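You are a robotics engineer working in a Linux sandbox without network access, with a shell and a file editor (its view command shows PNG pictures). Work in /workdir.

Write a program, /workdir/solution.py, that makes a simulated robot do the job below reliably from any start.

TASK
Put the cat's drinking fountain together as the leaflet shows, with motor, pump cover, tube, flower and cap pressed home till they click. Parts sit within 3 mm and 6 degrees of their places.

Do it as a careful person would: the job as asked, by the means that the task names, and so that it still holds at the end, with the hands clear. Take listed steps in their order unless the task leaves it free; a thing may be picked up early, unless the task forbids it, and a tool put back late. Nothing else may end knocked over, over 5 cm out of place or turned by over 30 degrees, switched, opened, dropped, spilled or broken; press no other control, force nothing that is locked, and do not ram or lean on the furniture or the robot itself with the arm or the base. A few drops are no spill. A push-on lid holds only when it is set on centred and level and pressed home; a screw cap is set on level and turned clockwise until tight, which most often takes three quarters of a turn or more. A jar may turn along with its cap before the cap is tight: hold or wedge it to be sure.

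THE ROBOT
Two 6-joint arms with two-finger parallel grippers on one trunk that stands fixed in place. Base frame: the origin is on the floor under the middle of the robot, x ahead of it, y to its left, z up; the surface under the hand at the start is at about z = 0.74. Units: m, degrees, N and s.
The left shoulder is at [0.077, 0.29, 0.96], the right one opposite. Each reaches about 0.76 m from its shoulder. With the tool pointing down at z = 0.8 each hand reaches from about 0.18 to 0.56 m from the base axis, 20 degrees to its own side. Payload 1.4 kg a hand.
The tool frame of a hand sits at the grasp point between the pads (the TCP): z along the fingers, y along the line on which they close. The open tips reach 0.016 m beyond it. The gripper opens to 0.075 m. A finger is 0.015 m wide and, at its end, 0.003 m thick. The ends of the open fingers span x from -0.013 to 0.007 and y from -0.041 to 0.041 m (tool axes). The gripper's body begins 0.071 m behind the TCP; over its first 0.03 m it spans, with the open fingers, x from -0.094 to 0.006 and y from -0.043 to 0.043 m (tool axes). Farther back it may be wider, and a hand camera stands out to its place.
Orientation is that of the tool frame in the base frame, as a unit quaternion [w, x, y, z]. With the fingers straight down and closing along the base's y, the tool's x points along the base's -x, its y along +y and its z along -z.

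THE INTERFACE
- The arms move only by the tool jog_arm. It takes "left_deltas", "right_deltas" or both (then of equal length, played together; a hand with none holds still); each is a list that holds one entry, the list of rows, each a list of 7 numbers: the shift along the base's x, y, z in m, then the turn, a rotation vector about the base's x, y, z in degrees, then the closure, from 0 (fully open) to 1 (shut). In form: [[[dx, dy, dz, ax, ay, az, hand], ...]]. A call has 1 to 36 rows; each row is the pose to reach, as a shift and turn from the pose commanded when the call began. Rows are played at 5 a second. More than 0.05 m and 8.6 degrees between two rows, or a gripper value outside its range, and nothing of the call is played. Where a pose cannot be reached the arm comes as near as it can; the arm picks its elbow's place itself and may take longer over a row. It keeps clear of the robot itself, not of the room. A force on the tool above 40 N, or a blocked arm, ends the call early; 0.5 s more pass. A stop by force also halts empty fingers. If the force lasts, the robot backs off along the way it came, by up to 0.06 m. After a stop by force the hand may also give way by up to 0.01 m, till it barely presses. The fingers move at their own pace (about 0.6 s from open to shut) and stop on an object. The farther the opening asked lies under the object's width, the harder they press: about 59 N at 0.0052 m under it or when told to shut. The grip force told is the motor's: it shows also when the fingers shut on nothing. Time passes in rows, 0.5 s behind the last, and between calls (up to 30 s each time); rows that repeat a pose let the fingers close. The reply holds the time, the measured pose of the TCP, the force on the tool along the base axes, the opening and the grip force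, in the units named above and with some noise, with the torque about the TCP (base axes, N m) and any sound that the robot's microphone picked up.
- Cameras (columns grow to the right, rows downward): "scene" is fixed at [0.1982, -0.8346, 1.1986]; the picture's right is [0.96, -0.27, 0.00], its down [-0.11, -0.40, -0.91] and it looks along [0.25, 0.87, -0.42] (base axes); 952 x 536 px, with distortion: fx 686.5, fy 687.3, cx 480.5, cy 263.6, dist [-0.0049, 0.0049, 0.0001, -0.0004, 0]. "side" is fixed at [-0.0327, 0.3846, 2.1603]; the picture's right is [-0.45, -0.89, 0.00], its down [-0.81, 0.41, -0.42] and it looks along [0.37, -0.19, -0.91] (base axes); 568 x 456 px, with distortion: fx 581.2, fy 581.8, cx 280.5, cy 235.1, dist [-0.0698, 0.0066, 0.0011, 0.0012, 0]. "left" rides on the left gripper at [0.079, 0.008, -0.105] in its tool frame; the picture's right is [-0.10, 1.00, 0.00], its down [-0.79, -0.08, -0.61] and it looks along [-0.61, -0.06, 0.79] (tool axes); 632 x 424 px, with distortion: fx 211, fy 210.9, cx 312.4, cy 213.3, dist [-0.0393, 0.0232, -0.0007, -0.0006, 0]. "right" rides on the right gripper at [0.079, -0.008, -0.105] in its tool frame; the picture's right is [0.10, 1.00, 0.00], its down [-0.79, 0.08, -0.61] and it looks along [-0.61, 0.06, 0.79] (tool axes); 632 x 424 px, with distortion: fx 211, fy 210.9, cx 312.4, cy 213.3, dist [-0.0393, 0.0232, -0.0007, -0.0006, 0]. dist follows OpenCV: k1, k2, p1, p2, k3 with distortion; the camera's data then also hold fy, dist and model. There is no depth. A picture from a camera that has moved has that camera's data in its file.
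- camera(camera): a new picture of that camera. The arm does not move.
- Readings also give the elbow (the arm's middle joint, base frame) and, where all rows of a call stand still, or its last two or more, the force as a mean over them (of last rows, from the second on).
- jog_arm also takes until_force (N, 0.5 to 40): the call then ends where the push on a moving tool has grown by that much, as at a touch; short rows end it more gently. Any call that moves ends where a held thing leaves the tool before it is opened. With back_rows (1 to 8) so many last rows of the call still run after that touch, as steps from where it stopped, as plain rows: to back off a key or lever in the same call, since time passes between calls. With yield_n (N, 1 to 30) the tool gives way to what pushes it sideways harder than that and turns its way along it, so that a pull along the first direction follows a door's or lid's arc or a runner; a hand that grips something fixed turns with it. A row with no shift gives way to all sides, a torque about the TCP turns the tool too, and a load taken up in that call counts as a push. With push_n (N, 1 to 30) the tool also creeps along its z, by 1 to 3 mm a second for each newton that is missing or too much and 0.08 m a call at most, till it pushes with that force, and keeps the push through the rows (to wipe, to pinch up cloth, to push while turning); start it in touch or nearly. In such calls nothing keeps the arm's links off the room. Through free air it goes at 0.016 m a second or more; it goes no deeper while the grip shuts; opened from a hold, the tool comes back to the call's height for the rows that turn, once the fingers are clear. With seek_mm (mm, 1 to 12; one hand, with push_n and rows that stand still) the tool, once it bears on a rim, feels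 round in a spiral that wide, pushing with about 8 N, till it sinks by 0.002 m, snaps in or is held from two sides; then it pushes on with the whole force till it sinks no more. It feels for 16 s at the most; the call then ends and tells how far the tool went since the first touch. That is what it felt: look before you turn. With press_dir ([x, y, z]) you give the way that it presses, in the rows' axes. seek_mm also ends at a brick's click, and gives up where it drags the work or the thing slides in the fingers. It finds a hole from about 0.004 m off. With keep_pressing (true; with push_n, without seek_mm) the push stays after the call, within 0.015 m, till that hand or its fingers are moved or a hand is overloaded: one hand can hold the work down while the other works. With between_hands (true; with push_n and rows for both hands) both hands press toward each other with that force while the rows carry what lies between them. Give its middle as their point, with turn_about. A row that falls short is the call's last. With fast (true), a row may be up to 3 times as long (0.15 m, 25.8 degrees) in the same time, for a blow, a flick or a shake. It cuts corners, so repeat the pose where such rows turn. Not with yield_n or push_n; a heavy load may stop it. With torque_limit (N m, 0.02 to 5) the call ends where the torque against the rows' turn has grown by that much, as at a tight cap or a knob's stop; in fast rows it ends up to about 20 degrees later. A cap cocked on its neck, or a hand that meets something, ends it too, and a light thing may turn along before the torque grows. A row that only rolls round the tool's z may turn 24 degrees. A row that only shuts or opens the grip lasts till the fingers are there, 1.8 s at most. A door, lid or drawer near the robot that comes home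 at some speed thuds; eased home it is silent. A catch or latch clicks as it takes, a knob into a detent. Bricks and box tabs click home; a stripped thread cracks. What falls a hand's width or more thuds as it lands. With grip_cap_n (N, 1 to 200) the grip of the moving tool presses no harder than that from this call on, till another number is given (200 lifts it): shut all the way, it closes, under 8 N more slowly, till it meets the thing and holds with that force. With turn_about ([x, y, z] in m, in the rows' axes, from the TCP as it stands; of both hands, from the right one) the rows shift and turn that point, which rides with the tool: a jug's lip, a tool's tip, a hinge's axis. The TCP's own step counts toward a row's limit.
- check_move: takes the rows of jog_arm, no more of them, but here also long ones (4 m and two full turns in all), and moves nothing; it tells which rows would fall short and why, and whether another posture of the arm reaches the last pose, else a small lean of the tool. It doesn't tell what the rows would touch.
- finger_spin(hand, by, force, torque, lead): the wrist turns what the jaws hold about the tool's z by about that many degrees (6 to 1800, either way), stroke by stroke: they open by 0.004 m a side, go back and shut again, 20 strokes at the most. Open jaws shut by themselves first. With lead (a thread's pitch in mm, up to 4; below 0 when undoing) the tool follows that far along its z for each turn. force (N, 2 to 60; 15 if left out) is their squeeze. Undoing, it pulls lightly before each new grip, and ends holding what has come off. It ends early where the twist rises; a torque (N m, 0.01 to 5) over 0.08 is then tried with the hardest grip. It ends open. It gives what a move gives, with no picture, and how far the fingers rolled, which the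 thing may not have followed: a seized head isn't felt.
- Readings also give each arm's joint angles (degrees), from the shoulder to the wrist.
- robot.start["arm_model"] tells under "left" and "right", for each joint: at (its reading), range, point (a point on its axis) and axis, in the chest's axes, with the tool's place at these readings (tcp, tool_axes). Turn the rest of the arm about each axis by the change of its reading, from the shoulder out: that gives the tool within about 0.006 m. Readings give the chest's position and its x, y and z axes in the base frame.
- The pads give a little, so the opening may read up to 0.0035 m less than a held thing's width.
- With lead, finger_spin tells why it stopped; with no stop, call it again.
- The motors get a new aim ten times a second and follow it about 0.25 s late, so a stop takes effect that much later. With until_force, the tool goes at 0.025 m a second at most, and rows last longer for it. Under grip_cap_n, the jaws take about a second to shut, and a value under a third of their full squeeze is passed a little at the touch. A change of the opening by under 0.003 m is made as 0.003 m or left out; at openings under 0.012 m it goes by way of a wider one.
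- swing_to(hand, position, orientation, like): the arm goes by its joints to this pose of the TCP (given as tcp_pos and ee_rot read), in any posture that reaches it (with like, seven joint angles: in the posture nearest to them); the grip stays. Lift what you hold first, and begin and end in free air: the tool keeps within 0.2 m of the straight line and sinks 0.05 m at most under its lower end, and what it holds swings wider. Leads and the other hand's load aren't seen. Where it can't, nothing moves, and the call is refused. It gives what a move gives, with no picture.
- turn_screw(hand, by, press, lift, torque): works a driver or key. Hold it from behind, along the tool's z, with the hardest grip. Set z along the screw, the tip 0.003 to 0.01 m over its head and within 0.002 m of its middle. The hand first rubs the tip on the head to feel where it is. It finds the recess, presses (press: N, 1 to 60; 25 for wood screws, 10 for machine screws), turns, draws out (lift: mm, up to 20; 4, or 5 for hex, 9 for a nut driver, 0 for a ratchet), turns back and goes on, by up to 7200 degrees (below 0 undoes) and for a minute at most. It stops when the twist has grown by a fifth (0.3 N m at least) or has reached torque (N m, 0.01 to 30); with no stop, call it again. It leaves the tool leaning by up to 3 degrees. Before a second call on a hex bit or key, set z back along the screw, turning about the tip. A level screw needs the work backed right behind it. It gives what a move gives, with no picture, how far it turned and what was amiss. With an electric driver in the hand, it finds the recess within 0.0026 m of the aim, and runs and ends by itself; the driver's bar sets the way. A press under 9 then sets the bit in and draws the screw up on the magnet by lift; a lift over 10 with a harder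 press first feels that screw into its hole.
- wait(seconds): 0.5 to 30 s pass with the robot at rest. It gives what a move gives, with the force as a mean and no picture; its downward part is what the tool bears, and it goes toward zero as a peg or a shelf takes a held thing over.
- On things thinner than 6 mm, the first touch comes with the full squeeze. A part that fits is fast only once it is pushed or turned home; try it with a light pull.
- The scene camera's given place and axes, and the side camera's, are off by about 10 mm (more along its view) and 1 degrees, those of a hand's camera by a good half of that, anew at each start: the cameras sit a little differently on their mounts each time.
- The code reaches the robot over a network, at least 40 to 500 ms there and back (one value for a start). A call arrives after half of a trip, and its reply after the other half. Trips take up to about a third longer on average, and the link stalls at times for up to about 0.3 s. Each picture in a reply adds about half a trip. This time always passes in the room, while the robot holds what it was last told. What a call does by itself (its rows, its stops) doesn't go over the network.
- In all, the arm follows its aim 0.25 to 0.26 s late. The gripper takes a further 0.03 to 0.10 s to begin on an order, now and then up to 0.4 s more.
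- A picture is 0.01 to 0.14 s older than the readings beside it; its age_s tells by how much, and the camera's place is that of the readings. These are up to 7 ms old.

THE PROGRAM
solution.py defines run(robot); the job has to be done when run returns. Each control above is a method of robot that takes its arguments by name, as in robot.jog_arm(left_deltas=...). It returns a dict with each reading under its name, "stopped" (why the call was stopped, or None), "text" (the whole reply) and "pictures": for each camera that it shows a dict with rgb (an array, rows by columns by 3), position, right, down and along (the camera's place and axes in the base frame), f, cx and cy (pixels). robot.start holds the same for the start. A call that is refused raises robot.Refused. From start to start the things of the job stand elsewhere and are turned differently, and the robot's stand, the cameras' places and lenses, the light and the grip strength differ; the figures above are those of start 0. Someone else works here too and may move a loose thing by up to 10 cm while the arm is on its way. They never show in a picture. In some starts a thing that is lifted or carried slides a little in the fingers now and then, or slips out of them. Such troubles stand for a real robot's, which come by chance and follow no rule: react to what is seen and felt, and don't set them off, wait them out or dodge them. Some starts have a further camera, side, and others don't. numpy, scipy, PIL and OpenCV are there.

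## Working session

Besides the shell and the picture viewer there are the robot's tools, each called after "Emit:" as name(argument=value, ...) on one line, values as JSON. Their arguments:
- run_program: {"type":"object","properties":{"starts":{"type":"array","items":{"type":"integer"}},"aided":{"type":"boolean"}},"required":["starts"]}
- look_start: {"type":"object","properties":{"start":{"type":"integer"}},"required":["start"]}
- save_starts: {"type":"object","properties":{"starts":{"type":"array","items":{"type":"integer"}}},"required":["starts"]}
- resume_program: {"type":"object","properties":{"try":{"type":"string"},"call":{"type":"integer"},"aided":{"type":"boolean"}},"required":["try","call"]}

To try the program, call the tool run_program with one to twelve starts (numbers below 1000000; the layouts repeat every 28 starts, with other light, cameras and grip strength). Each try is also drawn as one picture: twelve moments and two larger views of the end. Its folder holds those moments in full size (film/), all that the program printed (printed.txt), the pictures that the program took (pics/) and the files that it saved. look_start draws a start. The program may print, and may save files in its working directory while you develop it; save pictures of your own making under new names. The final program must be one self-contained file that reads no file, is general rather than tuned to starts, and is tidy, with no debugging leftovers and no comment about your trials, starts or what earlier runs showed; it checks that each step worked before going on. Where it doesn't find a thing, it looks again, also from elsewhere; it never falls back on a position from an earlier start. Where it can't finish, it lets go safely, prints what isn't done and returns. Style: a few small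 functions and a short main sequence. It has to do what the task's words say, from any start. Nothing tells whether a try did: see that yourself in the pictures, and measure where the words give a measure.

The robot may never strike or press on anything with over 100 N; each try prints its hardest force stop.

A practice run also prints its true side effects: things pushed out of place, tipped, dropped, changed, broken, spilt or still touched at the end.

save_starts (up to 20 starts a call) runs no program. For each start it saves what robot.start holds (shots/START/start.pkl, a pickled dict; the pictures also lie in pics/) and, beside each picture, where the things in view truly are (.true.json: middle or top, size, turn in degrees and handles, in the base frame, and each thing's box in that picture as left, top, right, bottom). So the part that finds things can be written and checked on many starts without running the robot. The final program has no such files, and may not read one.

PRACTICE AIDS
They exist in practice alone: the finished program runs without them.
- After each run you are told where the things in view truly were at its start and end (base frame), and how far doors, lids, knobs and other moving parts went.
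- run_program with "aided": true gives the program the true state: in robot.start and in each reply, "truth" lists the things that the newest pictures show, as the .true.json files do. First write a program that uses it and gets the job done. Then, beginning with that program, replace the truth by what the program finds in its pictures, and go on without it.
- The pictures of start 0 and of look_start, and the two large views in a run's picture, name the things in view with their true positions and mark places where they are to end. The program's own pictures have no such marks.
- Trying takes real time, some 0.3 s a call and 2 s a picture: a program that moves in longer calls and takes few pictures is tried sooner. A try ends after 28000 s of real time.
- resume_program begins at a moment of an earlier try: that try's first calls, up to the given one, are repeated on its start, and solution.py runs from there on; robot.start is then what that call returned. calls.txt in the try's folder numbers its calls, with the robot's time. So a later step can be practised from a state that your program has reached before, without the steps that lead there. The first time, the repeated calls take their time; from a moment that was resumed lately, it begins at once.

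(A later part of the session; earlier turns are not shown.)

```bash
cd /workdir; cat src/d_find.py src/e_arm.py src/f_survey.py src/g_clear.py
```

```text
# ---------------------------------------------------------------- finding parts by colour

# Warmth, tint and brightness (logarithms, against the table's wood): from, to.
COLOURS = {
    'wood': ((-.1, .09), (-.035, .035), (-.8, .4)),
    'teal': ((-.7, -.36), (-.18, -.02), (-.9, .5)),
    'blue': ((-1.1, -.46), (.07, .3), (-1.3, .2)),
    'red': ((-.02, .6), (.2, .8), (-1.6, 0)),
    'yellow': ((.1, .8), (-.7, -.18), (-.6, .7)),
    'green': ((-.4, .03), (-.7, -.09), (-1.1, .3)),
    'beige': ((-.23, -.12), (-.03, .02), (-.1, .6)),
    'white': ((-.42, -.22), (0, .09), (.05, 1)),
    'grey': ((-.44, -.27), (.02, .1), (-.42, .22)),
    'pale': ((-.42, -.2), (0, .09), (-.5, 1)),
    'black': ((-.46, -.15), (-.01, .11), (-1.8, -.45))}
CELL = 4.0
GRID = np.stack(np.meshgrid(np.arange(120, 930, CELL), np.arange(-780, 780, CELL), [TABLE], indexing='ij'), -1)[:, :, 0]

Sighting = namedtuple('Sighting', 'thing view quality')


def shades(view):
    """The picture in warmth, tint and brightness against the table's wood."""
    red, green, blue = np.log(cv2.GaussianBlur(view.rgb, (0, 0), .7) + 8).transpose(2, 0, 1)
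    image = np.dstack([(red - blue) / 2, (red + blue) / 2 - green, green])
    points = GRID[::3, 45:-45:3].reshape(-1, 3)
    values = sample(image, view.project(points)[None])[0]
    wood = view.shows(points) & (values[:, 0] > .26) & (values[:, 2] > 3.9)
    return image - np.median(values[wood], 0) if wood.any() else image


def likeness(image, colour):
    excess = [np.maximum(low - channel, channel - high) / soft
              for channel, (low, high), soft in zip(cv2.split(image), COLOURS[colour], (.05, .03, .2))]
    return np.clip(1 - np.maximum.reduce(excess), 0, 1)


def plan_view(view, image, level):
    """The image laid out over the grid at a level, and where it is seen well."""
    points = (GRID + [0, 0, level - TABLE]).astype(np.float32)
    near = norm(points - view.eye, axis=-1) < 580
    pixels = np.zeros(near.shape + (2,), np.float32)
    pixels[near] = view.project(points[near])
    return sample(image, pixels), sample(view.clear, pixels, cv2.INTER_NEAREST)


def bare_wood(view, image):
    values, seen = plan_view(view, image, TABLE)
    return likeness(values, 'wood') * seen


def stencils(kind, pose, level):
    """Averaging masks for a level cut through a resting part: its face, a band round that, the table round it."""
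    count = int((1.42 * kind.radius + kind.height / 2 + 12) / CELL)
    steps = CELL * np.arange(-count, count + 1)
    points = apply(inv(pose), np.stack(np.meshgrid(steps, steps, [level], indexing='ij'), -1)[:, :, 0])
    face = kind.solids[0]
    away = outside(face, points)
    hole = (spread(face, points) < face.inner) & (pose[2, 2] > .6) & (not face.square)
    return [np.float32(mask / mask.sum()) for mask in ((away < 0) & ~hole, (away >= 0) & (away < 4), (away > 4) & (away < 12))]


def candidates(view, image, wood, kind, lying):
    """Poses where the picture has a patch of the part's colour, shape and size on the wood, best first."""
    face, rest = kind.solids[0], resting(kind, lying)
    level = Thing(kind, rest).middle[2] if lying else TABLE + face.high - (6 if kind is ROTOR else 1.5)
    values, seen = plan_view(view, image, level)
    colour, green = (likeness(values, name) * seen for name in (face.colour, 'green'))
    if kind is BASIN:
        colour *= likeness(plan_view(view, image, TABLE + 2)[0], face.colour)
    poses = turn('z', np.arange(0, 180, 12) if lying else np.arange(0, 90, 7.5) if kind.square else [0]) @ rest
    masks = [stencils(kind, pose, level) for pose in poses]
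    scores = np.array([cv2.filter2D(colour, -1, inside - around, borderType=cv2.BORDER_CONSTANT)
                       for inside, _, around in masks])
    best, found = scores.max(0), []
    for i, j in np.argwhere((best > .25) & (best == cv2.dilate(best, np.ones((9, 9))))):
        k = scores[:, i, j].argmax()
        _, band, around = masks[k]
        score = best[i, j] * min(1, (cv2.getRectSubPix(wood, around.shape, (float(j), float(i))) * around).sum() / .4)
        if kind is FILTER:
            score *= min(1, (cv2.getRectSubPix(green, band.shape, (float(j), float(i))) * band).sum() / .25)
        if score > .25:
            found.append((shift(*GRID[i, j, :2]) @ poses[k], score))
    return sorted(found, key=lambda entry: -entry[1])[:1 + len(kind.seats)]


def on_table(thing, doubt, lift=.2, tilt=.1, spin=4):
    """A thing's freedom where it rests on the table."""
    return Body([thing], shift(*thing.middle), (doubt, doubt, lift, tilt, tilt, spin))


def sightings(view, sought):
    """All places where the picture may show the sought parts (kind, lying), each fitted and rated."""
    image, found = shades(view), []
    wood = bare_wood(view, image)
    for kind, lying in sought:
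        for pose, score in candidates(view, image, wood, kind, lying):
            middle = Thing(kind, pose).middle
            for angle in (0, 180) if lying else kind.turns:
                thing = Thing(kind, shift(*middle) @ turn('z', angle) @ shift(*-middle) @ pose)
                body = on_table(thing, 6 if kind.square or lying else 3, 5, 2, 8)
                match = fit(view, [body], [thing], search=False)[thing]
                if match.count > 15:
                    found.append(Sighting(thing, view, score * match.share ** 2))
    return found



# ---------------------------------------------------------------- the arms

UPPER_ARM, FOREARM, ELBOW_BEND, WRIST, HAND = 264.0, 252.2, 13.77, 74.0, (44.0, 0.0, 166.3)
JOINT_RANGES = np.array([(-145, 170), (-85, 115), (ELBOW_BEND + 8, 172), (-85, 85), (5, 175), (-115, 115)])
WIDEST = 75.0
PAD = 11.0      # how far beyond the TCP the fingers take a part
# How far an arm's readings may be off: each joint's (degrees), then the place of its base (mm).
ARM_DOUBT = np.array([.5, .6, 1.5, 2, 1.5, 2.5, 12, 4, 5])


def pose_in(reply, hand):
    pose = shift(*1000 * np.array(reply[hand + '_tcp_pos']))
    pose[:3, :3] = Rotation.from_quat(np.roll(reply[hand + '_ee_rot'], -1)).as_matrix()
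    return pose


class Arm:
    """One arm. Its poses are true ones: what the pictures show of its readings' error is allowed for."""

    def __init__(self, robot, hand):
        self.robot, self.hand, self.side = robot, hand, 1 if hand == 'left' else -1
        self.base = np.array([60.0, 300 * self.side, 960])
        self.reply, self.sent = robot.start, pose_in(robot.start, hand)
        self.error, self.error_spread = np.zeros(9), np.diag(ARM_DOUBT ** 2)
        self.mount, self.mount_share = None, -1
        self.opening, self.parked, self.clicked = WIDEST, False, False
        self.held = self.grip = None        # the thing in its fingers, and that thing's pose in the tool's frame

    def joints(self, poses):
        wrist = apply(poses, -np.array([HAND]))[..., 0, :] - self.base
        swing = angle_of(wrist[..., 1], wrist[..., 0])
        rest = turn('z', -swing) @ poses
        pitch = angle_of(rest[..., 0, 2], rest[..., 2, 2]) % 360
        rest = turn('y', -pitch) @ rest
        out = norm(wrist[..., :2], axis=-1) - 20 - WRIST * np.sin(np.radians(pitch))
        up = wrist[..., 2] - WRIST * np.cos(np.radians(pitch))
        bend = np.arccos(np.clip((out ** 2 + up ** 2 - UPPER_ARM ** 2 - FOREARM ** 2) / (2 * UPPER_ARM * FOREARM), -1, 1))
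        shoulder = angle_of(out, up) - angle_of(FOREARM * np.sin(bend), UPPER_ARM + FOREARM * np.cos(bend))
        elbow = np.degrees(bend) + ELBOW_BEND
        return np.stack([-self.side * swing, shoulder, elbow, pitch - shoulder - elbow,
                         90 - self.side * angle_of(-rest[..., 1, 2], rest[..., 2, 2]),
                         -self.side * angle_of(-rest[..., 0, 1], rest[..., 0, 0])], -1)

    def tool_at(self, joints):
        swing, shoulder, elbow, pitch, sway, roll = np.moveaxis(joints, -1, 0)
        return (shift(*self.base) @ turn('z', -self.side * swing) @ shift(x=20) @ turn('y', shoulder) @ shift(z=UPPER_ARM)
                @ turn('y', elbow - ELBOW_BEND) @ shift(z=FOREARM) @ turn('y', pitch + ELBOW_BEND) @ shift(z=WRIST)
                @ turn('x', self.side * (90 - sway)) @ turn('z', -self.side * roll) @ shift(*HAND))

    def truly(self, reading, error=None):
        error = self.error if error is None else error
        return shifted(self.tool_at(self.joints(reading) + error[:6]), error[6:])

    def joints_for(self, poses):
        """The joint readings at which the tool truly has these poses."""
        return self.joints(shifted(poses, -self.error[6:])) - self.error[:6]

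    def leeway(self, poses):
        """How many degrees the joints stay from their limits, and the elbow from being straight."""
        joints = self.joints_for(poses)
        joints[..., 2] += min(0, self.error[2])
        return np.minimum(joints - JOINT_RANGES[:, 0], JOINT_RANGES[:, 1] - joints).min(-1)

    def distance(self, points):
        return norm((points - self.base - self.error[6:])[..., :2], axis=-1)

    def within_reach(self, poses):
        """The poses, drawn in towards the arm's base where they are too far out."""
        inward = unit((self.base - poses[:, :3, 3]) * [1, 1, 0])
        options = np.array([shifted(poses, by * inward) for by in range(0, 120, 3)])
        return options[(self.leeway(options) > 0).argmax(0), np.arange(len(poses))]

    def error_effect(self, reading):
        """How each of the nine errors shifts and turns the tool."""
        tool = self.truly(reading)
        return np.transpose([step_between(tool, self.truly(reading, self.error + .01 * way)) / .01 for way in np.eye(9)])

    def doubt(self, reading):
        """How far the tool may be from where it is taken to be, along and about its own axes."""
        effect = np.kron(np.eye(2), reading[:3, :3].T) @ self.error_effect(reading)
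        return np.sqrt(np.diag(effect @ self.error_spread @ effect.T)) + np.repeat([1.3, .2], 3)

    def learn(self, reading, seen):
        """Takes in that a picture showed the tool at one pose while it read another."""
        effect = self.error_effect(reading)
        self.error_spread += np.diag([.03] * 3 + [.08] * 3 + [.7] * 3) ** 2
        noise = np.diag([1, 1, 1, .3, .3, .3]) ** 2
        gain = self.error_spread @ effect.T @ inv(effect @ self.error_spread @ effect.T + noise)
        self.error = self.error + gain @ step_between(self.truly(reading), seen)
        self.error[6:] += step_between(self.truly(reading), seen)[:3]
        self.error_spread -= gain @ effect @ self.error_spread

    @property
    def reading(self):
        return pose_in(self.reply, self.hand)

    @property
    def tool(self):
        return self.truly(self.reading)

    @property
    def width(self):
        return 1000 * self.reply[self.hand + '_width']

    @property
    def push(self):
        """With how many newtons the tool presses down."""
        return self.reply.get(self.hand + '_mean force', self.reply[self.hand + '_ft_force'])[2]

    @property
    def holds(self):
        return self.held is not None and self.width > 3

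    def listen(self, reply):
        self.clicked |= bool(re.search('heard:.*(snap|click)', reply['text']))
        return reply

    def view(self):
        picture = self.listen(self.robot.camera(camera=self.hand))['pictures'][self.hand]
        if self.mount_share < .9 and self.opening == WIDEST:
            self.mount, self.mount_share = max((self.mount, self.mount_share), true_mount(picture, self.reading, self.width),
                                               key=lambda entry: entry[1])
        view = View(picture, self.tool, self.mount, self.width)
        view.arm, view.reading = self, self.reading
        return view

    def move(self, poses, pace=30.0, rest=2, **options):
        """Moves through the poses with at most pace mm a row, and rests there."""
        rows = [self.sent]
        for pose in poses:
            start, step = rows[-1], step_between(rows[-1], self.tool_at(self.joints_for(pose)))
            count = int(max(norm(step[:3]) / pace, norm(step[3:]) / 7)) + 1
            rows += [stepped(start, step * k / count) for k in range(1, count + 1)]
        rows = rows[1:] + rows[-1:] * rest
        for first in range(0, len(rows), 36):
            part = rows[first:first + 36]
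            deltas = [[*(step_between(self.sent, row) / [1000, 1000, 1000, 1, 1, 1]).tolist(), 1 - self.opening / WIDEST]
                      for row in part]
            self.reply = self.listen(self.robot.jog_arm(**{self.hand + '_deltas': [deltas]}, **options))
            self.sent = self.reading if self.reply['stopped'] or 'out of reach' in self.reply['text'] else part[-1]
            if self.reply['stopped']:
                raise Trouble(f'the {self.hand} arm was stopped')

    def nudge(self, step, pace=10.0):
        self.move([stepped(self.truly(self.sent), np.r_[step, 0, 0, 0][:6])], pace)

    def off(self, pose):
        """How far the tool is from a pose; height and turns count less."""
        return norm(step_between(self.tool, pose) * [1, 1, .4, .4, .4, .4])

    def steer(self, pose, within=1.5):
        """Goes to a pose in free air, and makes up for how far the soft joints fall short."""
        for _ in range(5):
            if self.off(pose) < within:
                return
            self.nudge(step_between(self.tool, pose) * [1, 1, 1, .8, .8, .8])
            if self.push > 14 or norm(step_between(self.sent, self.reading)[:2]) > 11:
                raise Trouble(f'the {self.hand} hand met something')
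        if self.off(pose) > within + 3:
            raise Trouble(f'the {self.hand} hand does not get there')

    def set_fingers(self, opening, **options):
        self.opening = float(np.clip(opening, 0, WIDEST))
        self.move([], rest=6, **options)

# ---------------------------------------------------------------- surveying the table

def spot_of(sighting, error):
    """Where a sighted thing's middle lies in the plane, if the arm's readings have this error."""
    thing, view = sighting.thing, sighting.view
    tool = view.arm.truly(view.reading, error)
    eye, middle = apply(tool @ inv(view.tool), np.array([view.eye, thing.middle]))
    height = Thing(thing.kind, resting(thing.kind, thing.lying)).middle[2]
    return (eye + (middle - eye) * (height - eye[2]) / (middle[2] - eye[2]))[:2]


def agree(one, other, within):
    axis = 2 if one.lying else 0
    turned_alike = one.pose[:3, axis] @ other.pose[:3, axis] > .9 or not (one.lying or one.kind is BASIN)
    return one.kind is other.kind and one.lying == other.lying and turned_alike and norm(one.middle - other.middle) < within


def choose(found, wanted, within=14, taken=()):
    """The wanted kinds' most likely things, each as its best sightings from the different views."""
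    groups = []
    for seed in found:
        alike = sorted((other for other in found if agree(seed.thing, other.thing, within)), key=lambda other: other.quality)
        groups.append(sorted({other.view: other for other in alike}.values(), key=lambda other: -other.quality))
    wanted, taken, chosen = list(wanted), list(taken), []
    for group in sorted(groups, key=lambda group: -sum(sighting.quality ** 2 for sighting in group)):
        thing = group[0].thing
        free = all(norm((thing.middle - other.middle)[:2]) > .9 * (thing.kind.radius + other.kind.radius) for other in taken)
        if thing.kind in wanted and free and sum(sighting.quality ** 2 for sighting in group) > .1:
            wanted.remove(thing.kind)
            taken.append(thing)
            chosen.append(group)
    return chosen


def calibrate(arms, views):
    """Finds the arms' errors roughly, as those that put each part in one place from all views."""
    marks = (SLEEVE, FLOAT, CARTRIDGE, CAP, FLOWER, MOTOR, COVER, HOLDER, DISH)
    found = [sighting for view in views for sighting in sightings(view, [(kind, False) for kind in marks])]
    groups = choose([sighting for sighting in found if sighting.quality > .3], marks, within=70)

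    def misfit(values):
        errors = dict(zip(arms, values.reshape(2, 9) * ARM_DOUBT))
        spots = [np.array([spot_of(sighting, errors[sighting.view.arm]) for sighting in group]) for group in groups]
        drift = [step_between(view.reading, view.arm.truly(view.reading, errors[view.arm]))[:3] for view in views]
        return np.concatenate([(spot - spot.mean(0)).ravel() / 2.5 for spot in spots] + [values, np.ravel(drift) / 12])

    values = least_squares(misfit, np.zeros(18), loss='soft_l1', max_nfev=12).x
    for arm, error in zip(arms, values.reshape(2, 9) * ARM_DOUBT):
        arm.error, arm.error_spread = error, np.diag(ARM_DOUBT / 3) ** 2


def settled(sighting):
    """The pose of a sighted thing, put exactly to rest on the table."""
    thing = sighting.thing
    axis = thing.pose[:3, 2 if thing.lying else 0]
    spot = spot_of(sighting, sighting.view.arm.error)
    return shift(*spot) @ turn('z', angle_of(axis[1], axis[0])) @ resting(thing.kind, thing.lying)


# ---------------------------------------------------------------- keeping clear

FINE = CELL / 2
BENCH = 172, 430, 892      # how far forward, sideways and up the robot keeps its hands off its own stand
FINGER_BACK = np.r_[FINGER_INNER, [(-60, 2, -34), (-80, 2, -46), (-96, 2, -54)]]


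def along_line(corners, spacing):
    corners = np.array(corners, float)
    return np.concatenate([np.linspace(a, b, int(norm(b - a) / spacing) + 1, endpoint=False)
                           for a, b in zip(corners, corners[1:])] + [corners[-1:]])


def lattice(xs, ys, zs):
    return np.stack(np.meshgrid(xs, ys, zs), -1).reshape(-1, 3)


@cache
def hand_points(opening):
    """Points all over the gripper, its camera and the camera's line of sight (tool axes)."""
    finger = np.concatenate([along_line(line, 9) for line in (FINGER_OUTER, FINGER_BACK, FINGER_BACK + [0, 4, 0],
                                                              [(6, 0, 10), (6, 0, -66)])])
    palm = lattice(np.linspace(-94, 6, 7), np.linspace(-43, 43, 6), [-70])
    wrist = np.r_[lattice([-78, -10], [-30, 30], [-110, -160, -200, -240]), lattice([-140, -110], [-35, 0, 35], [-135, -195])]
    camera = unit(lattice([-1, 0, 1], [-1, 0, 1], [0, 1])) * [22, 30, 22] + [88, 0, -120]
    lines = [along_line([(-10, 0, -113), (70, 0, -113)], 12), along_line([(16, 0, -35), (79, 0, -105)], 9)]
    return np.concatenate(both_fingers(finger, opening) + [palm, wrist, camera] + lines)


@cache
def skin_points(kind, spacing):
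    """Points all over a part's outside."""
    pieces = []
    for solid in kind.solids:
        across, up = (np.linspace(low, high, int((high - low) / spacing) + 2)
                      for low, high in ((-solid.outer, solid.outer), (solid.low, solid.high)))
        points = lattice(across, across, up)
        out = spread(solid._replace(x=0, y=0), points)
        points[:, :2] *= (np.clip(out, solid.inner, solid.outer) / (out + 1e-9))[:, None]
        skin = (out > solid.outer - spacing) | (out >= solid.inner - spacing) & np.isin(points[:, 2], up[[0, -1]])
        pieces.append(points[skin] + [solid.x, solid.y, 0])
    return np.concatenate(pieces)


def cells_of(points):
    index = np.floor((points[..., :2] - GRID[0, 0, :2]) / FINE + 1).astype(int)
    return np.clip(index[..., 0], 0, 2 * len(GRID) - 1), np.clip(index[..., 1], 0, 2 * len(GRID[0]) - 1)


def disc(radius):
    return cv2.getStructuringElement(cv2.MORPH_ELLIPSE, (2 * round(radius / FINE) + 1,) * 2)


def height_map(things):
    heights = np.zeros((2 * len(GRID), 2 * len(GRID[0])), np.float32)
    for thing in things:
        points = apply(thing.pose, skin_points(thing.kind, 1.4))
        np.maximum.at(heights, cells_of(points), np.float32(points[:, 2] - TABLE))
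    return heights


def table_map(views, things):
    """Where the table is: the bare wood that the views show, and the things that stand on it."""
    wood = np.max([bare_wood(view, shades(view)) for view in views], 0)
    wood = np.kron(cv2.blur(wood, (3, 3)), np.ones((2, 2))) > .6
    table = cv2.morphologyEx(np.uint8(wood | (cv2.dilate(height_map(things), disc(8)) > 0)), cv2.MORPH_CLOSE, disc(22))
    patches, _ = ndimage.label(ndimage.binary_fill_holes(cv2.morphologyEx(table, cv2.MORPH_OPEN, disc(14))))
    return patches == np.bincount(patches[patches > 0], minlength=2).argmax()


def room_map(table):
    """The heights of what may stand round the table: all behind and beside it is taken for a wall."""
    before = np.cumsum(table[::-1], 0)[::-1] > 0
    return np.float32(np.clip(8 * (FINE * ndimage.distance_transform_edt(~before) - 6), 0, 600))


def over_bench(points, margin):
    """How far points have to rise to be clear of the robot's stand."""
    near = (points[..., 0] < BENCH[0] + margin) & (abs(points[..., 1]) < BENCH[1] + margin)
    return near * (BENCH[2] + margin - points[..., 2])


class Ground:
    """The heights over the table of what a hand has to keep clear of."""

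    def __init__(self, things, room):
        heights, self.room = height_map(things), room
        self.grown = cache(lambda margin: cv2.dilate(heights, disc(margin)))

    def crowding(self, points):
        """A cost for each set of points: the higher, the nearer they come to something."""
        cells, above = cells_of(points), points[..., 2] - TABLE
        limits = ((self.grown(2), 1, 25), (self.grown(6), 2, 1), (self.grown(12), 3, .3), (self.room, -9, 2))
        cost = sum(weight * np.sqrt((heights[cells] + spare > above).sum(-1)) for heights, spare, weight in limits)
        return np.where(over_bench(points, 0).max(-1) > 0, np.inf, cost)

    def lift(self, points):
        """How far each set of points has to rise to pass well over everything."""
        needed = np.maximum(self.grown(24)[cells_of(points)] + 20, 55)
        return np.maximum(needed + TABLE - points[..., 2], over_bench(points, 5)).max(-1).clip(0)
```

```bash
cd /workdir; cat src/h_world.py src/i_plan.py
```

```text
# ---------------------------------------------------------------- what is known of the workplace

class Workplace:
    """The arms, the table and the parts on it, kept up to date with each picture."""

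    def __init__(self, robot):
        self.arms = [Arm(robot, 'left'), Arm(robot, 'right')]
        self.fountain = []          # the basin, then the parts that sit in it
        self.loose = []
        self.seen = []              # the things that the last picture showed where they are taken to be
        self.table = height_map([]) > 0
        self.room = height_map([])

    @property
    def things(self):
        return self.fountain + self.loose

    @property
    def basin(self):
        return self.fountain[0]

    def ground(self, without=None):
        return Ground([thing for thing in self.things if thing is not without], self.room)

    def look(self, arm):
        view = arm.view()
        if arm.held:
            if arm.width < arm.held.kind.width - 6:
                raise Trouble(f'the {arm.held.kind.name} has slipped')
            self.match_held(view)
        self.match(view)
        if arm.held:
            arm.held.pose = arm.tool @ arm.grip
        return view

    def match_held(self, view):
        """Finds how the held part lies in the fingers."""
        arm, thing = view.arm, view.arm.held
        frame, closing = view.tool @ shift(z=PAD), view.tool[:3, 1]
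        axis = unit(np.cross(np.cross(closing, (view.tool @ arm.grip)[:3, 2]), closing))
        frame[:3, :3] = np.c_[np.cross(closing, axis), closing, axis]
        best = -1, None
        for doubt in ((1.4, .5, 1.4, .7, 2, 2), (4, 1, 4, 2, 8, 6)):
            thing.pose = view.tool @ arm.grip
            share = fit(view, [Body([thing], frame, doubt)], self.things)[thing].share
            if share > best[0] + .05:
                best = share, thing.pose
            if share > .7:
                break
        arm.held_share, thing.pose = best
        arm.grip = inv(view.tool) @ thing.pose

    def match(self, view):
        """Finds where the tool is among the things, and looks for those that are not in their places."""
        groups = [self.fountain] + [[thing] for thing in self.loose
                                    if thing is not view.arm.held and norm(thing.middle - view.eye) < 450]
        tool, poses, doubt = view.tool, [thing.pose for thing in self.things], view.arm.doubt(view.reading)
        groups, missed, self.seen = [group for group in groups if group], [], []
        while groups:
            matches = fit(view, [on_table(group[0], 2.5, spin=1.5)._replace(things=group) for group in groups], self.things, doubt)
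            counts = [sum(matches[thing].count for thing in group) for group in groups]
            shares = [sum(np.prod(matches[thing]) for thing in group) / max(count, 1) for group, count in zip(groups, counts)]
            self.shares = {group[0]: (count, share) for group, count, share in zip(groups, counts, shares)}
            poor = [count > 0 and share < .45 for count, share in zip(counts, shares)]
            if not any(poor):
                self.seen = [thing for group, count in zip(groups, counts) if count >= 12 for thing in group]
                view.arm.learn(view.reading, view.tool)
                break
            missed += [group for group, count, bad in zip(groups, counts, poor) if bad and count >= 20]
            groups = [group for group, bad in zip(groups, poor) if not bad]
            view.tool = tool
            for thing, pose in zip(self.things, poses):
                thing.pose = pose
        for group in missed:
            self.follow(view, group)

    def follow(self, view, group):
        """Looks for a thing that someone may have moved."""
        thing = group[0]
        found = [sighting for sighting in sightings(view, [(thing.kind, thing.lying)])
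                 if sighting.quality > .45 and norm(sighting.thing.middle - thing.middle) < 130]
        for best, *_ in choose(found, [thing.kind], taken=[other for other in self.things if other not in group]):
            motion = settled(best) @ inv(thing.pose)
            for member in group:
                member.pose = motion @ member.pose

    def missing(self):
        kinds = [BASIN] + STEPS
        for thing in self.things:
            kinds.remove(thing.kind)
        return kinds

    def take_in(self, found):
        """Adds the missing things that the sightings show."""
        for best, *_ in choose(found, self.missing(), taken=self.things):
            (self.fountain if best.thing.kind is BASIN else self.loose).append(Thing(best.thing.kind, settled(best)))


# ---------------------------------------------------------------- planning

HOP = 3.0       # the cost of setting a part down on the way and gripping it anew
TAKE, LEAVE = 16, 10    # how much wider than a part the fingers open to take it, and to leave it in its seat


def grasp_at(kind, lean):
    """The tool's pose in a part's frame when it holds the part with this lean."""
    tip = 5 * np.cos(np.radians(lean)) + 6 * abs(np.sin(np.radians(lean)))
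    return shift(z=kind.grip + tip) @ pointing(0, lean) @ shift(z=-PAD)


def grasps_for(thing):
    kind = thing.kind
    leans = range(-120, 121, 5) if thing.lying else range(0 if kind.square else -50, 51, 5)
    return np.array([turn('z', spin) @ grasp_at(kind, lean) for lean in leans for spin in range(0, 90 if kind.square else 1, 15)])


def spins_for(kind):
    """The turns about its axis that leave a part as it is."""
    return turn('z', np.arange(0, 360, 90 if kind.square else 15))


def strain(arm, tools, ground, opening, rise, seat=False):
    """How awkward the tool's poses are to come down to from rise mm higher; endless where they cannot be had."""
    cost = np.full(len(tools), np.inf)
    leeway = np.minimum(arm.leeway(tools), arm.leeway(raised(tools, rise)))
    fine = leeway > 0
    tools = tools[fine]
    lean, wrist = angle_of(-tools[:, 2, 0], -tools[:, 2, 2]), arm.joints_for(tools)[:, 4:] - [90, 0]
    cost[fine] = (ground.crowding(apply(np.float32(tools), np.float32(hand_points(min(opening, WIDEST)))))
                  + ((lean - 8) / (14 if seat else 45)) ** 2 + ((wrist / [60, 140]) ** 2).sum(1)
                  + 2 * np.maximum(1 - leeway[fine] / 25, 0) ** 2)
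    return np.where(cost < 25, cost, np.inf)


def strain_at(arm, kind, places, grasps, ground, seat=False):
    """The same for each place, each grasp of a part there and each spin, if the fingers point down and close level."""
    holds = spins_for(kind) @ grasps[:, None]
    upward = np.einsum('pi,gsij->jpgs', places[:, 2, :3], holds[..., :3, 1:3])
    place, grasp, spin = fine = np.nonzero((abs(upward[0]) < .15) & (upward[1] < -.55))
    opening, rise = (LEAVE, max(kind.mouth + 12, 85) - kind.home) if seat else (TAKE, 20)
    cost = np.full(upward.shape[1:], np.inf)
    cost[fine] = strain(arm, raised(places[place] @ holds[grasp, spin], kind.drop * seat), ground, kind.width + opening, rise, seat)
    return cost


def free_places(work, thing, ground, barred=False):
    """Poses in which a part can rest on the table, clear of its edge and of all else."""
    kind = thing.kind
    free = (cv2.erode(np.uint8(work.table), disc(16)) > 0) & (ground.grown(12) == 0) & ~np.asarray(barred)
    spots = GRID[::7, ::7].reshape(-1, 3) * [1, 1, 0]
    spots = spots[free[cells_of(spots)] & (np.min([arm.distance(spots) for arm in work.arms], 0) < 580)]
    rests = list(turn('z', np.arange(0, 90 if kind.square else 1, 15)) @ resting(kind))
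    if thing.lying:
        rests += list(turn('z', np.arange(0, 360, 30)) @ resting(kind, True))
    skin, found = skin_points(kind, 10), []
    for rest in rests:
        places = shifted(np.tile(rest, (len(spots), 1, 1)), spots)
        places = places[free[cells_of(apply(places, skin))].all(-1)]
        places = places[np.argsort(norm(places[:, :3, 3] - (work.basin.middle + thing.middle) / 2, axis=1))]
        found.append(places[:100 if kind.square else 200] if rest[2, 2] > .6 else places[:120:4])
    return np.concatenate(found)


def free_seats(work, kind):
    """The seats for a part that are still empty, in the basin's frame."""
    seats = [shift(x, y, kind.home) for x, y in kind.seats]
    taken = [(inv(work.basin.pose) @ thing.pose)[:3, 3] for thing in work.fountain if thing.kind is kind]
    return np.array([seat for seat in seats if all(norm(seat[:3, 3] - spot) > 10 for spot in taken)])


Move = namedtuple('Move', 'arm grasp place is_seat')


def next_move(work, thing, barred=None):
    """The first move on the easiest way for a part to its seat, or else out of a barred area.

    The way may lead over places on the table where the part is gripped anew or by the other hand.
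    """
    kind, ground, grasps = thing.kind, work.ground(thing), grasps_for(thing)

    def costs(places, seat=False):
        return np.stack([strain_at(arm, kind, places, grasps, ground, seat) for arm in work.arms], 1)

    here, tools = costs(thing.pose[None])[0], thing.pose @ spins_for(kind) @ grasps[:, None]
    for arm, tool in thing.failed:
        here[work.arms.index(arm)] += 4 * (np.einsum('gsij,ij->gs', tools[..., :3, :3], tool[:3, :3]) > 2.8)
    if barred is None:
        goals = free_seats(work, kind)
        at_goals = costs(work.basin.pose @ goals, True).min(-1)
    else:
        goals = free_places(work, thing, ground, barred)
        at_goals = costs(goals).min(-1)
        at_goals += at_goals.min((1, 2), keepdims=True, initial=np.inf)
    onward = direct = at_goals.min(0, initial=np.inf)
    if (here.min(-1) + direct).min() >= here.min() + direct.min() + HOP:
        stops = free_places(work, thing, ground)
        at_stops = costs(stops).min(-1)
        for _ in range(2):
            via = at_stops + (at_stops + onward).min((1, 2), keepdims=True, initial=np.inf) + HOP
            onward = np.minimum(direct, via.min(0, initial=np.inf))
    total = here + onward[..., None]
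    if np.isinf(total.min()):
        return None
    hand, grasp, spin = np.unravel_index(total.argmin(), total.shape)
    arrives = direct[hand, grasp] <= onward[hand, grasp]
    place = goals[at_goals[:, hand, grasp].argmin()] if arrives else stops[via[:, hand, grasp].argmin()]
    return Move(work.arms[hand], spins_for(kind)[spin] @ grasps[grasp], place, arrives and barred is None)


def spun_to_suit(work, arm, places, seat=False):
    """Which of the places suits the part as it lies in the fingers, and turned how."""
    kind = arm.held.kind
    cost = strain_at(arm, kind, places, inv(arm.grip)[None], work.ground(arm.held), seat)[:, 0]
    if np.isinf(cost.min(initial=np.inf)):
        raise Trouble(f'the {kind.name} lies badly in the fingers')
    place, spin = np.unravel_index(cost.argmin(), cost.shape)
    return places[place] @ spins_for(kind)[spin]


def swept(basin, by):
    """The part of the table that the basin passes over when it is shifted, with a margin."""
    corners = apply(basin.pose, lattice([-94, 94], [-94, 94], [0]))
    return outline_mask(height_map([]).shape, [np.c_[cells_of(np.r_[corners, corners + by])[::-1]]]) > 0


def in_the_way(work, area):
    return [thing for thing in work.loose if area[cells_of(apply(thing.pose, skin_points(thing.kind, 10)))].any()]


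def hindrance(work, basin):
    """How much a fountain in this place is in the way of taking the farthest parts."""
    ground = Ground([basin, Thing(TUBE, raised(basin.pose, TUBE.home))], work.room)
    far = [thing for thing in work.loose if min(arm.distance(thing.middle) for arm in work.arms) > 530 and not thing.lying]
    return sum(min(10, *(strain_at(arm, thing.kind, thing.pose[None], grasps_for(thing), ground).min() for arm in work.arms))
               for thing in far)


def basin_shift(work):
    """The shift of the basin that brings it well within reach and disturbs the fewest parts."""
    def effort(by):
        left, right = (arm.distance(work.basin.middle + by) for arm in work.arms)
        reach = (.12 * max(min(left, right) - 510, 0) + np.interp(left, (510, 545, 590), (0, 1.5, 7))
                 + np.interp(right, (530, 570, 610), (0, 1.5, 6)))
        if not by.any():
            return reach
        if not work.table[cells_of(apply(shifted(work.basin.pose, by), lattice([-88, 88], [-88, 88], [0])))].all():
            return np.inf
        return reach + 1.5 + norm(by) / 70 + sum(1 + 5 * thing.kind.square for thing in in_the_way(work, swept(work.basin, by)))

    shifts = lattice(np.arange(-150, 1, 10.0), np.arange(-120, 121, 20.0), [0])
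    options = sorted(((effort(by), by) for by in shifts), key=lambda option: option[0])[:60]
    return min(options, key=lambda option: option[0] + hindrance(work, Thing(BASIN, shifted(work.basin.pose, option[1]))))[1]


def wall_grasp(work, by):
    """The arm and the grasp of the basin's wall with which it is best shifted."""
    grasps = np.array([turn('z', wall) @ shift(along, side * 77.6) @ grasp_at(BASIN, lean) for wall in range(0, 360, 90)
                       for side in (-1, 1) for along in range(-45, 46, 15) for lean in range(0, 41, 5)])
    tools, ground = work.basin.pose @ grasps, work.ground(work.basin)
    cost = np.array([strain(arm, tools, ground, 30, 35) + strain(arm, shifted(tools, by), ground, 30, 35) for arm in work.arms])
    if np.isinf(cost.min()):
        raise Trouble('the basin is out of reach')
    hand, grasp = np.unravel_index(cost.argmin(), cost.shape)
    return work.arms[hand], grasps[grasp]
```

```bash
cd /workdir; cat src/j_act.py src/k_main.py; cat dev/lab.py dev/stub.py dev/wrap.py dev/ed.py
```

```text
# ---------------------------------------------------------------- moving about

# Poses from which a hand looks at the table: bearing outward, distance from the arm's base, height, lean.
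PARKING = (25, 270, 970, 0)
FIRST_TOUR = [PARKING, (-5, 310, 950, 5), (-35, 340, 950, 5), (-30, 490, 970, 22), (-3, 490, 970, 22), (22, 470, 970, 22)]
SECOND_TOUR = [(10, 520, 930, 25), (-15, 520, 930, 25), (-40, 500, 950, 22), (-22, 400, 940, 10), (10, 400, 920, 10),
               (15, 230, 930, -5), (-40, 250, 930, -5)]


def lookout(arm, bearing, distance, height, lean):
    return shift(*arm.base[:2]) @ turn('z', arm.side * bearing) @ shift(distance, 0, height) @ pointing(0, lean)


def travel(work, arm, goal):
    """Rises clear of everything and goes to above the goal, swinging where the arm is drawn in."""
    ends = np.array([arm.tool, goal])
    joints = arm.joints_for(arm.within_reach(ends))
    far = arm.distance(ends[:, :3, 3]).argmax()
    via = np.r_[joints[far, 0], joints[1 - far, 1:4], joints[far, 4:]]
    joints = along_line(np.array([joints[0], via, joints[1]]) * [2, 1.5, 1, 1, 1, 1], 7) / [2, 1.5, 1, 1, 1, 1]
    way = shifted(arm.tool_at(joints + arm.error[:6]), arm.error[6:])
    ground, points = work.ground(arm.held), hand_points(WIDEST)
    if arm.held:
        points = np.r_[points, apply(arm.grip, skin_points(arm.held.kind, 10))]
    for _ in range(2):
        heights = way[:, 2, 3] + ground.lift(apply(way, points))
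        way[:, 2, 3] = np.minimum(np.maximum.accumulate(heights), np.maximum.accumulate(heights[::-1])[::-1])
        way = arm.within_reach(way)
    arm.parked = False
    arm.move([way[0], way[0], *way])


def park(work, arm):
    if not arm.parked:
        travel(work, arm, lookout(arm, *PARKING))
        arm.parked = True


def go(work, arm, goal):
    """Goes to above the goal, with the other arm out of the way."""
    park(work, work.arms[arm is work.arms[0]])
    travel(work, arm, goal)


def tour(work, lookouts):
    """Yields a view from each of the lookouts of both arms."""
    for arm in work.arms:
        for spot in lookouts:
            go(work, arm, lookout(arm, *spot))
            yield arm.view()


def sought(work, anyhow=False):
    kinds = dict.fromkeys(work.missing())
    return [(kind, lying) for kind in kinds for lying in (False, True) if lying == (kind is TUBE) or anyhow and not kind.square]


def survey(work):
    """Finds the table and the parts on it."""
    views = list(tour(work, FIRST_TOUR))
    calibrate(work.arms, views)
    for view in views:
        view.tool = view.arm.truly(view.reading)
    work.take_in([sighting for view in views for sighting in sightings(view, sought(work))])
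    for view in views:
        view.tool = view.arm.truly(view.reading)
        work.match(view)
    work.table = table_map(views, work.things)
    work.room = room_map(work.table)
    search(work)


def search(work):
    """Looks from other places for the parts that are missing."""
    found, views = [], tour(work, SECOND_TOUR + FIRST_TOUR)
    while work.missing() and (view := next(views, None)):
        work.match(view)
        found += sightings(view, sought(work, anyhow=True))
        work.take_in(found)


# ---------------------------------------------------------------- taking and leaving parts

def home_in(work, arm, goal, within, looks):
    """Steers and looks by turns, till a picture shows the tool at its goal: the joints have play."""
    for _ in range(looks):
        arm.steer(arm.within_reach(goal()[None])[0], .7 * within)
        work.look(arm)
        if arm.off(arm.within_reach(goal()[None])[0]) < within:
            break


def close_in(work, arm, thing, grasp, opening):
    """Brings the open fingers round a thing, looking on the way down."""
    start = thing.middle

    def over(gap):
        if norm(thing.middle - start) > 15:
            raise Moved(f'the {thing.kind.name} has been moved')
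        return raised(thing.pose @ grasp, gap)

    go(work, arm, over(30))
    arm.set_fingers(opening)
    work.look(arm)
    home_in(work, arm, lambda: over(25), 2.5, 4)
    if thing not in work.seen:
        raise Lost(f'the {thing.kind.name} is not where it was')
    home_in(work, arm, lambda: over(0), 1.6, 3)


def pick(work, arm, thing, grasp):
    kind = thing.kind
    close_in(work, arm, thing, grasp, kind.width + TAKE)
    grip = inv(arm.tool) @ thing.pose
    arm.set_fingers(0, grip_cap_n=60 if kind.clicks else 45 if kind.square else 25)
    if abs(arm.width - kind.width + 1.5) > 4:
        arm.set_fingers(kind.width + TAKE)
        raise Trouble(f'the fingers did not close on the {kind.name}')
    arm.held, arm.grip = thing, shifted(grip, [0, -apply(grip, np.array([0, 0, kind.grip + 7]))[1], 0])
    arm.move(arm.within_reach(raised(arm.tool, 20)[None]), 8)
    work.look(arm)


def release(work, arm, opening):
    """Lets go of the part and draws the fingers up off it."""
    arm.set_fingers(opening)
    thing, arm.held = arm.held, None
    arm.move(arm.within_reach(raised(arm.tool, thing.kind.height - thing.kind.grip + 12)[None]), 8)


def put_down(work, arm, places):
    """Stands the held part on the best of the places on the table."""
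    thing, place = arm.held, spun_to_suit(work, arm, places)
    go(work, arm, raised(place, 25) @ inv(arm.grip))
    work.look(arm)
    for gap in (25, 6):
        home_in(work, arm, lambda: raised(place, gap) @ inv(arm.grip), 2.5, 2)
    sink(arm, place[2, 3], 3)
    thing.pose = shifted(place, ((arm.tool @ arm.grip)[:3, 3] - place[:3, 3]) * [1, 1, 0])
    unload(arm)
    release(work, arm, thing.kind.width + TAKE)
    work.look(arm)


def foot_height(arm):
    return (arm.tool @ arm.grip)[2, 3]


def sink(arm, level, force):
    """Lowers the held part till it bears on something; near the level with this force. Tells how far above it is then."""
    free = min(arm.push, 2)
    while (gap := foot_height(arm) - level) > -2 - force / 4 and not (arm.clicked and gap < 4):
        if arm.push - free > (force if gap < 4 else 9):
            break
        arm.nudge([0, 0, -np.clip(gap / 2, 2.5, 7)], 3)
    return gap


def unload(arm):
    """Takes the push off the hand."""
    for _ in range(3):
        if arm.push < 4:
            break
        arm.nudge([0, 0, arm.push / 2.2], 4)


def line_up(work, arm, seat):
    """Holds the part just over its seat's mouth."""
    kind = arm.held.kind

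    def over(gap):
        return work.basin.pose @ raised(seat, kind.mouth - kind.home + gap) @ inv(arm.grip)

    go(work, arm, over(15))
    work.look(arm)
    home_in(work, arm, lambda: over(max(12, 82 - kind.mouth)), 2, 3)
    home_in(work, arm, lambda: over(3), .8, 8)


def insert(work, arm, seat):
    """Lowers the held part into its seat, presses it home and lets go."""
    thing, kind = arm.held, arm.held.kind
    seat = inv(work.basin.pose) @ spun_to_suit(work, arm, work.basin.pose @ seat[None], True)
    arm.clicked = False
    for _ in range(4):
        line_up(work, arm, seat)
        gap = sink(arm, TABLE + kind.home + kind.drop, 36 if kind.clicks else 16)
        unload(arm)
        if arm.clicked if kind.clicks else gap < 2:
            break
    else:
        raise Trouble(f'the {kind.name} does not go home')
    thing.pose = work.basin.pose @ seat
    work.loose.remove(thing)
    work.fountain.append(thing)
    release(work, arm, kind.width + LEAVE)
    work.look(arm)


# ---------------------------------------------------------------- the job

def carry(work, thing, barred=None):
    """Makes the next move with a part on its way to its seat, or out of a barred area."""
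    move = next_move(work, thing, barred)
    if move is None:
        raise Trouble(f'the {thing.kind.name} is out of reach')
    try:
        pick(work, move.arm, thing, move.grasp)
    except Lost:
        work.loose.remove(thing)
        raise
    except Trouble:
        thing.failed += ((move.arm, thing.pose @ move.grasp),)
        raise
    if move.is_seat:
        insert(work, move.arm, move.place)
    else:
        put_down(work, move.arm, move.place[None])


def let_go(work, arm):
    """Sets down whatever the hand still holds, however that lies in the fingers; it is then to be found anew."""
    thing = arm.held
    arm.move([], rest=5)
    if arm.holds:
        ground = work.ground(thing)
        spot = (arm.tool @ arm.grip)[:3, 3] * [1, 1, 0]
        places = free_places(work, thing, ground)
        places = np.r_[shift(*spot)[None] @ resting(thing.kind), places]
        tools = np.array([shifted(arm.tool, place[:3, 3] - (arm.tool @ arm.grip)[:3, 3]) for place in places])
        cost = strain(arm, tools, ground, WIDEST, 20) + ground.crowding(apply(raised(places, 3), skin_points(thing.kind, 10)))
        goal = tools[(cost + norm(places[:, :2, 3] - spot[:2], axis=1) / 200).argmin()]
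        go(work, arm, raised(goal, 30))
        arm.steer(raised(goal, 25), 3)
        sink(arm, TABLE, 4)
        unload(arm)
    work.loose.remove(thing)
    release(work, arm, WIDEST if not arm.holds else arm.width + TAKE)


def persist(work, step, *arguments):
    """Tries a step till it tells that it is done, freeing the hands after each mishap."""
    for _ in range(12):
        try:
            if step(work, *arguments):
                return
        except Trouble as trouble:
            print('Trying again:', trouble)
            for arm in work.arms:
                if arm.held:
                    let_go(work, arm)
    raise Trouble('too many tries')


def slide_basin(work, by):
    arm, grasp = wall_grasp(work, by)
    close_in(work, arm, work.basin, grasp, 30)
    arm.set_fingers(0, grip_cap_n=40)
    start = arm.tool
    arm.nudge(by, 8)
    work.basin.pose = shifted(work.basin.pose, (arm.tool - start)[:3, 3] * [1, 1, 0])
    arm.set_fingers(24)
    arm.nudge([0, 0, 35])
    work.look(arm)


def set_basin(work):
    """Slides the basin to where the hands reach well into it, moving parts aside first."""
    search(work)
    by = basin_shift(work)
    if by.any():
        area = swept(work.basin, by)
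        for _ in range(12):
            things = in_the_way(work, area)
            if not things:
                break
            carry(work, things[0], cv2.dilate(np.uint8(area), disc(14)) > 0)
        slide_basin(work, by)
    return True


def fit_part(work, kind):
    """Brings a part of this kind a move nearer to its seat. Tells whether it sits there."""
    if kind in work.missing():
        search(work)
    things = [thing for thing in work.loose if thing.kind is kind]
    if not things:
        raise Trouble(f'the {kind.name} is nowhere to be seen')
    carry(work, things[0])
    return things[0] in work.fountain


def run(robot):
    work = Workplace(robot)
    survey(work)
    persist(work, set_basin)
    for kind in STEPS:
        persist(work, fit_part, kind)
    for arm in work.arms:
        park(work, arm)
# offline helpers
import sys,glob,pickle,types,os
os.environ.setdefault('OMP_NUM_THREADS','1');os.environ.setdefault('OPENBLAS_NUM_THREADS','1')
import numpy as np,cv2
np.set_printoptions(precision=1,suppress=True,linewidth=200)
def build():
    src=''.join(open(f).read() for f in sorted(glob.glob('/workdir/src/[a-z]_*.py')))
    open('/workdir/dev/fountain.py','w').write(src);return src
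build()
import fountain as F
from fountain import *
from sheet import sheet
NAMES={'fountain basin':BASIN,'pump motor':MOTOR,'pump rotor':ROTOR,'pump cover':COVER,'pump sleeve':SLEEVE,'riser tube':TUBE,'mineral cartridge':CARTRIDGE,'level float':FLOAT,'filter holder':HOLDER,'carbon filter':FILTER,'drinking dish':DISH,'flower spout':FLOWER,'bubbler cap':CAP}
def reading(o,h):
    q=o[h+'_ee_rot'];T=shift(*1000*np.array(o[h+'_tcp_pos']));T[:3,:3]=Rotation.from_quat(q,scalar_first=True).as_matrix();return T
def true_things(truth):
    out=[]
    for t in truth:
        k=NAMES.get(t['name'])
        if k is None: continue
        c=1000*np.array(t['centre'])
        if t['tilt']>45: P=shift(*c)@turn('z',t['yaw'])@turn('y',t['tilt'])@shift(0,0,-k.height/2)
        else: P=shift(c[0],c[1],1000*t['foot_top_z'][0])@turn('z',t['yaw'])
        out.append(Thing(k,P))
    return out
def shots(name):
    """(hand, picture, reading, opening, truth, tag, reply)"""
    L=pickle.load(open('/workdir/dev/'+name+'.pkl','rb'));out=[]
    for e in L:
        o=e['o']
        if 'left_tcp_pos' in o:last=o
        for c,d in o['pictures'].items():
            if c in('left','right'): out.append(types.SimpleNamespace(hand=c,pic=d,tool=reading(last,c),w=1000*last[c+'_width'],truth=o.get('truth'),tag=e['tag'],o=last,call=e['name']))
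    return out
def err(A,B):
    D=inv(A)@B;return np.r_[D[:3,3],Rotation.from_matrix(D[:3,:3]).as_rotvec(degrees=True)]
def draw(view,things,box=None,sc=1.0,gain=1.3,scene=None,text=None):
    x0,y0,x1,y1=box or (0,0,view.rgb.shape[1],view.rgb.shape[0])
    im=cv2.warpAffine(view.rgb[...,::-1].astype(np.uint8),np.array([[sc,0,-sc*x0],[0,sc,-sc*y0]],float),(int((x1-x0)*sc),int((y1-y0)*sc)),flags=cv2.INTER_CUBIC)
    im=(255*(im/255.)**(1/gain)).astype(np.uint8)
    for t in things:
        e=visible_edges(view,t,things if scene is None else scene)
        if len(e.side)==0: continue
        uv=view.project(apply(t.pose,e.points));off,sure=view.find_edges(uv,e.normals,e.side,1.5)
        for u,g in zip(uv,(sure>.5)&(abs(off)<.8)): cv2.circle(im,tuple(np.round((u-[x0,y0])*sc*16).astype(int)),12 if sc<2 else 18,(0,255,0) if g else (0,0,255),-1,cv2.LINE_AA,4)
    if text: cv2.putText(im,text,(4,16),0,.5,(0,255,255),1,cv2.LINE_AA)
    return im
import sys
sys.path.insert(0,'/workdir/dev')
import wrap
def run(robot): wrap.main(robot)
# development wrapper: logs every call for offline replay, and prints errors against the truth
import os,sys,pickle,time,zlib,traceback,functools
os.environ.setdefault('OMP_NUM_THREADS','1');os.environ.setdefault('OPENBLAS_NUM_THREADS','1')
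import numpy as np,cv2
cv2.setNumThreads(1)
np.set_printoptions(precision=1,suppress=True,linewidth=200)
NAMES={'fountain basin':'basin','pump motor':'motor','pump rotor':'rotor','pump cover':'pump cover','pump sleeve':'sleeve','riser tube':'tube','mineral cartridge':'cartridge','level float':'float','filter holder':'filter holder','carbon filter':'filter','drinking dish':'dish','flower spout':'flower','bubbler cap':'cap'}
class End(BaseException): pass
def read(path):
    with open(path,'rb') as f:
        while True:
            try: yield pickle.load(f)
            except EOFError: return
class Proxy:
    def __init__(s,robot,replay=None,upto=None,out='log.pkl'):
        s.r=robot;s.n=0;s.upto=upto;s.old=read(replay) if replay else None
        s.f=open(out,'wb') if out else None;s.truth=[];s.Refused=robot.Refused if robot else RuntimeError
        s.start=next(s.old)[2] if replay else robot.start;s.rec('start',{},s.start)
    def rec(s,name,kw,o):
        if s.f: pickle.dump((name,kw,o),s.f);s.f.flush()
        s.o=o
        if o.get('truth'): s.truth=o['truth']
    def __getattr__(s,name):
        def call(**kw):
            s.n+=1
            if s.old and (s.upto is None or s.n<=s.upto):
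                e=next(s.old,None)
                if e is None or e[0]!=name: raise End('replay ends at %d: %s'%(s.n,e and e[0]))
                o=e[2]
            elif s.r is None: raise End('upto')
            else: o=getattr(s.r,name)(**kw)
            s.rec(name,kw,o);return o
        return call
def instrument(F,P,out):
    def say(*a): print('#%d'%P.n,*a,file=out,flush=True)
    def true(t):
        c=[u for u in P.truth if NAMES.get(u['name'])==t.kind.name]
        return min(c,key=lambda u:np.linalg.norm(1000*np.array(u['centre'])-t.middle)) if c else None
    def terr(t):
        u=true(t);return 1000*np.array(u['centre'])-t.middle if u else np.full(3,np.nan)
    S={}
    def heldinfo(arm):
        w=S.get('w');t=arm.held
        if not(t and w and w.fountain):return ''
        u,b=true(t),true(w.basin)
        if not(u and b):return ''
        est=F.Thing(t.kind,arm.tool@arm.grip)
        d=(1000*(np.array(u['centre'])-b['centre'])-(est.middle-w.basin.middle))
        return 'relerr %s foot %.1f/%.0f tilt %.1f/%d'%(d,est.pose[2,3]-740,1000*u['foot_top_z'][0]-740,np.degrees(np.arccos(min(1,est.pose[2,2]))),u['tilt'])
    mv=F.Arm.move
    def move(arm,*a,**k):
        try: return mv(arm,*a,**k)
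        finally:
            ex=[l[:150] for l in arm.reply['text'].split('\n') if not l.startswith(('left_','right_','chest','time_s','stops so','left joints','right joints'))]
            say('   jog',arm.hand[0],sys._getframe(2 if sys._getframe(1).f_code.co_name=='nudge' else 1).f_code.co_name,arm.tool[:3,3],'lag',F.step_between(arm.sent,arm.reading)[:3],'F %.1f w %.1f'%(arm.push,arm.width),heldinfo(arm),*ex)
    F.Arm.move=move
    mt=F.Workplace.match
    def match(w,view):
        S['w']=w;S['view']=view;t0=view.tool;mt(w,view);a=view.arm
        say('  look',a.hand[0],'corr',F.step_between(t0,view.tool),'held %.2f'%a.held_share if a.held else '',heldinfo(a),' '.join('%s %d/%.0f'%(t.kind.name[-6:][:4],c,100*s) for t,(c,s) in getattr(w,'shares',{}).items() if c>0 and (s<.7 or t.kind is F.BASIN)))
    F.Workplace.match=match
    fo=F.Workplace.follow
    def follow(w,view,group,*a):
        p=group[0].middle;r=fo(w,view,group,*a);say('  follow',group[0].kind.name,p,'->',group[0].middle,'true off',terr(group[0]));return r
    F.Workplace.follow=follow
    def traced(name,after=None):
        fn=getattr(F,name,None)
        if fn is None:return
        def short(a):
            if isinstance(a,F.Thing):return '%s%s'%(a.kind.name,a.middle)
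            if isinstance(a,F.Kind):return a.name
            if isinstance(a,F.Arm):return a.hand
            if isinstance(a,np.ndarray):return str(a) if a.size<7 else str(a.reshape(-1,4,4)[0,:3,3]) if a.shape[-2:]==(4,4) else ''
            return '' if isinstance(a,F.Workplace) else str(a)[:60]
        def g(*a,**k):
            say(name.upper(),*map(short,a))
            try:r=fn(*a,**k)
            except F.Trouble as e:
                if not hasattr(e,'said'):e.said=1;say('TROUBLE',type(e).__name__,e)
                raise
            if after:after(r,*a)
            return r
        setattr(F,name,g)
    def aft_survey(r,w,*a):say(' map',len(w.things),[k.name for k in w.missing()],' '.join('%s%s'%(t.kind.name[-6:],terr(t)[:2].round()) for t in w.things),[a.error for a in w.arms])
    def aft_move(m,w,t,*a):
        if m:
            T=t.pose@m.grasp;say(' plan',m.arm.hand,'lean %.0f r %.0f'%(F.angle_of(-m.grasp[2,0],-m.grasp[2,2]),np.linalg.norm((T[:3,3]-m.arm.base)[:2])),'joints',m.arm.joints_for(T).round(),'to',m.place[:3,3],m.is_seat)
        else: say(' no plan')
    def aft_insert(r,w,*a):
        t=w.fountain[-1];u=true(t);say(' seated',t.kind.name,'off',terr(t)-terr(w.basin),u and (u['foot_top_z'],u['tilt'],u['yaw']),true(w.basin) and true(w.basin)['yaw'])
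    traced('survey',aft_survey);traced('next_move',aft_move);traced('insert',aft_insert)
    for n in('search','pick','put_down','slide_basin','line_up','sink','release','let_go','drag','press_on','rescue','check_seated'):traced(n)
    return S
def main(robot,replay=None,upto=None):
    import fountain as F
    P=Proxy(robot,replay,upto);out=open('trace.txt','w');instrument(F,P,out);t=time.time()
    try: F.run(P)
    except Exception: traceback.print_exc(file=out);print(traceback.format_exc().split('\n')[-2])
    out.flush();print('calls',P.n,'real %.0f cpu %.0f'%(time.time()-t,time.process_time()))
def sub(f,a,b,all=False):
    f='/workdir/src/'+[n for n in __import__('os').listdir('/workdir/src') if n.startswith(f+'_')][0]
    s=open(f).read();assert a in s,(f,a);assert all or s.count(a)==1,(f,a,s.count(a));open(f,'w').write(s.replace(a,b))
def put(f,start,end,new):
    """replaces from the line starting with start up to (not including) end"""
    f='/workdir/src/'+[n for n in __import__('os').listdir('/workdir/src') if n.startswith(f+'_')][0]
    s=open(f).read();i=s.index(start);j=s.index(end,i+1) if end else len(s);open(f,'w').write(s[:i]+new+s[j:])
```

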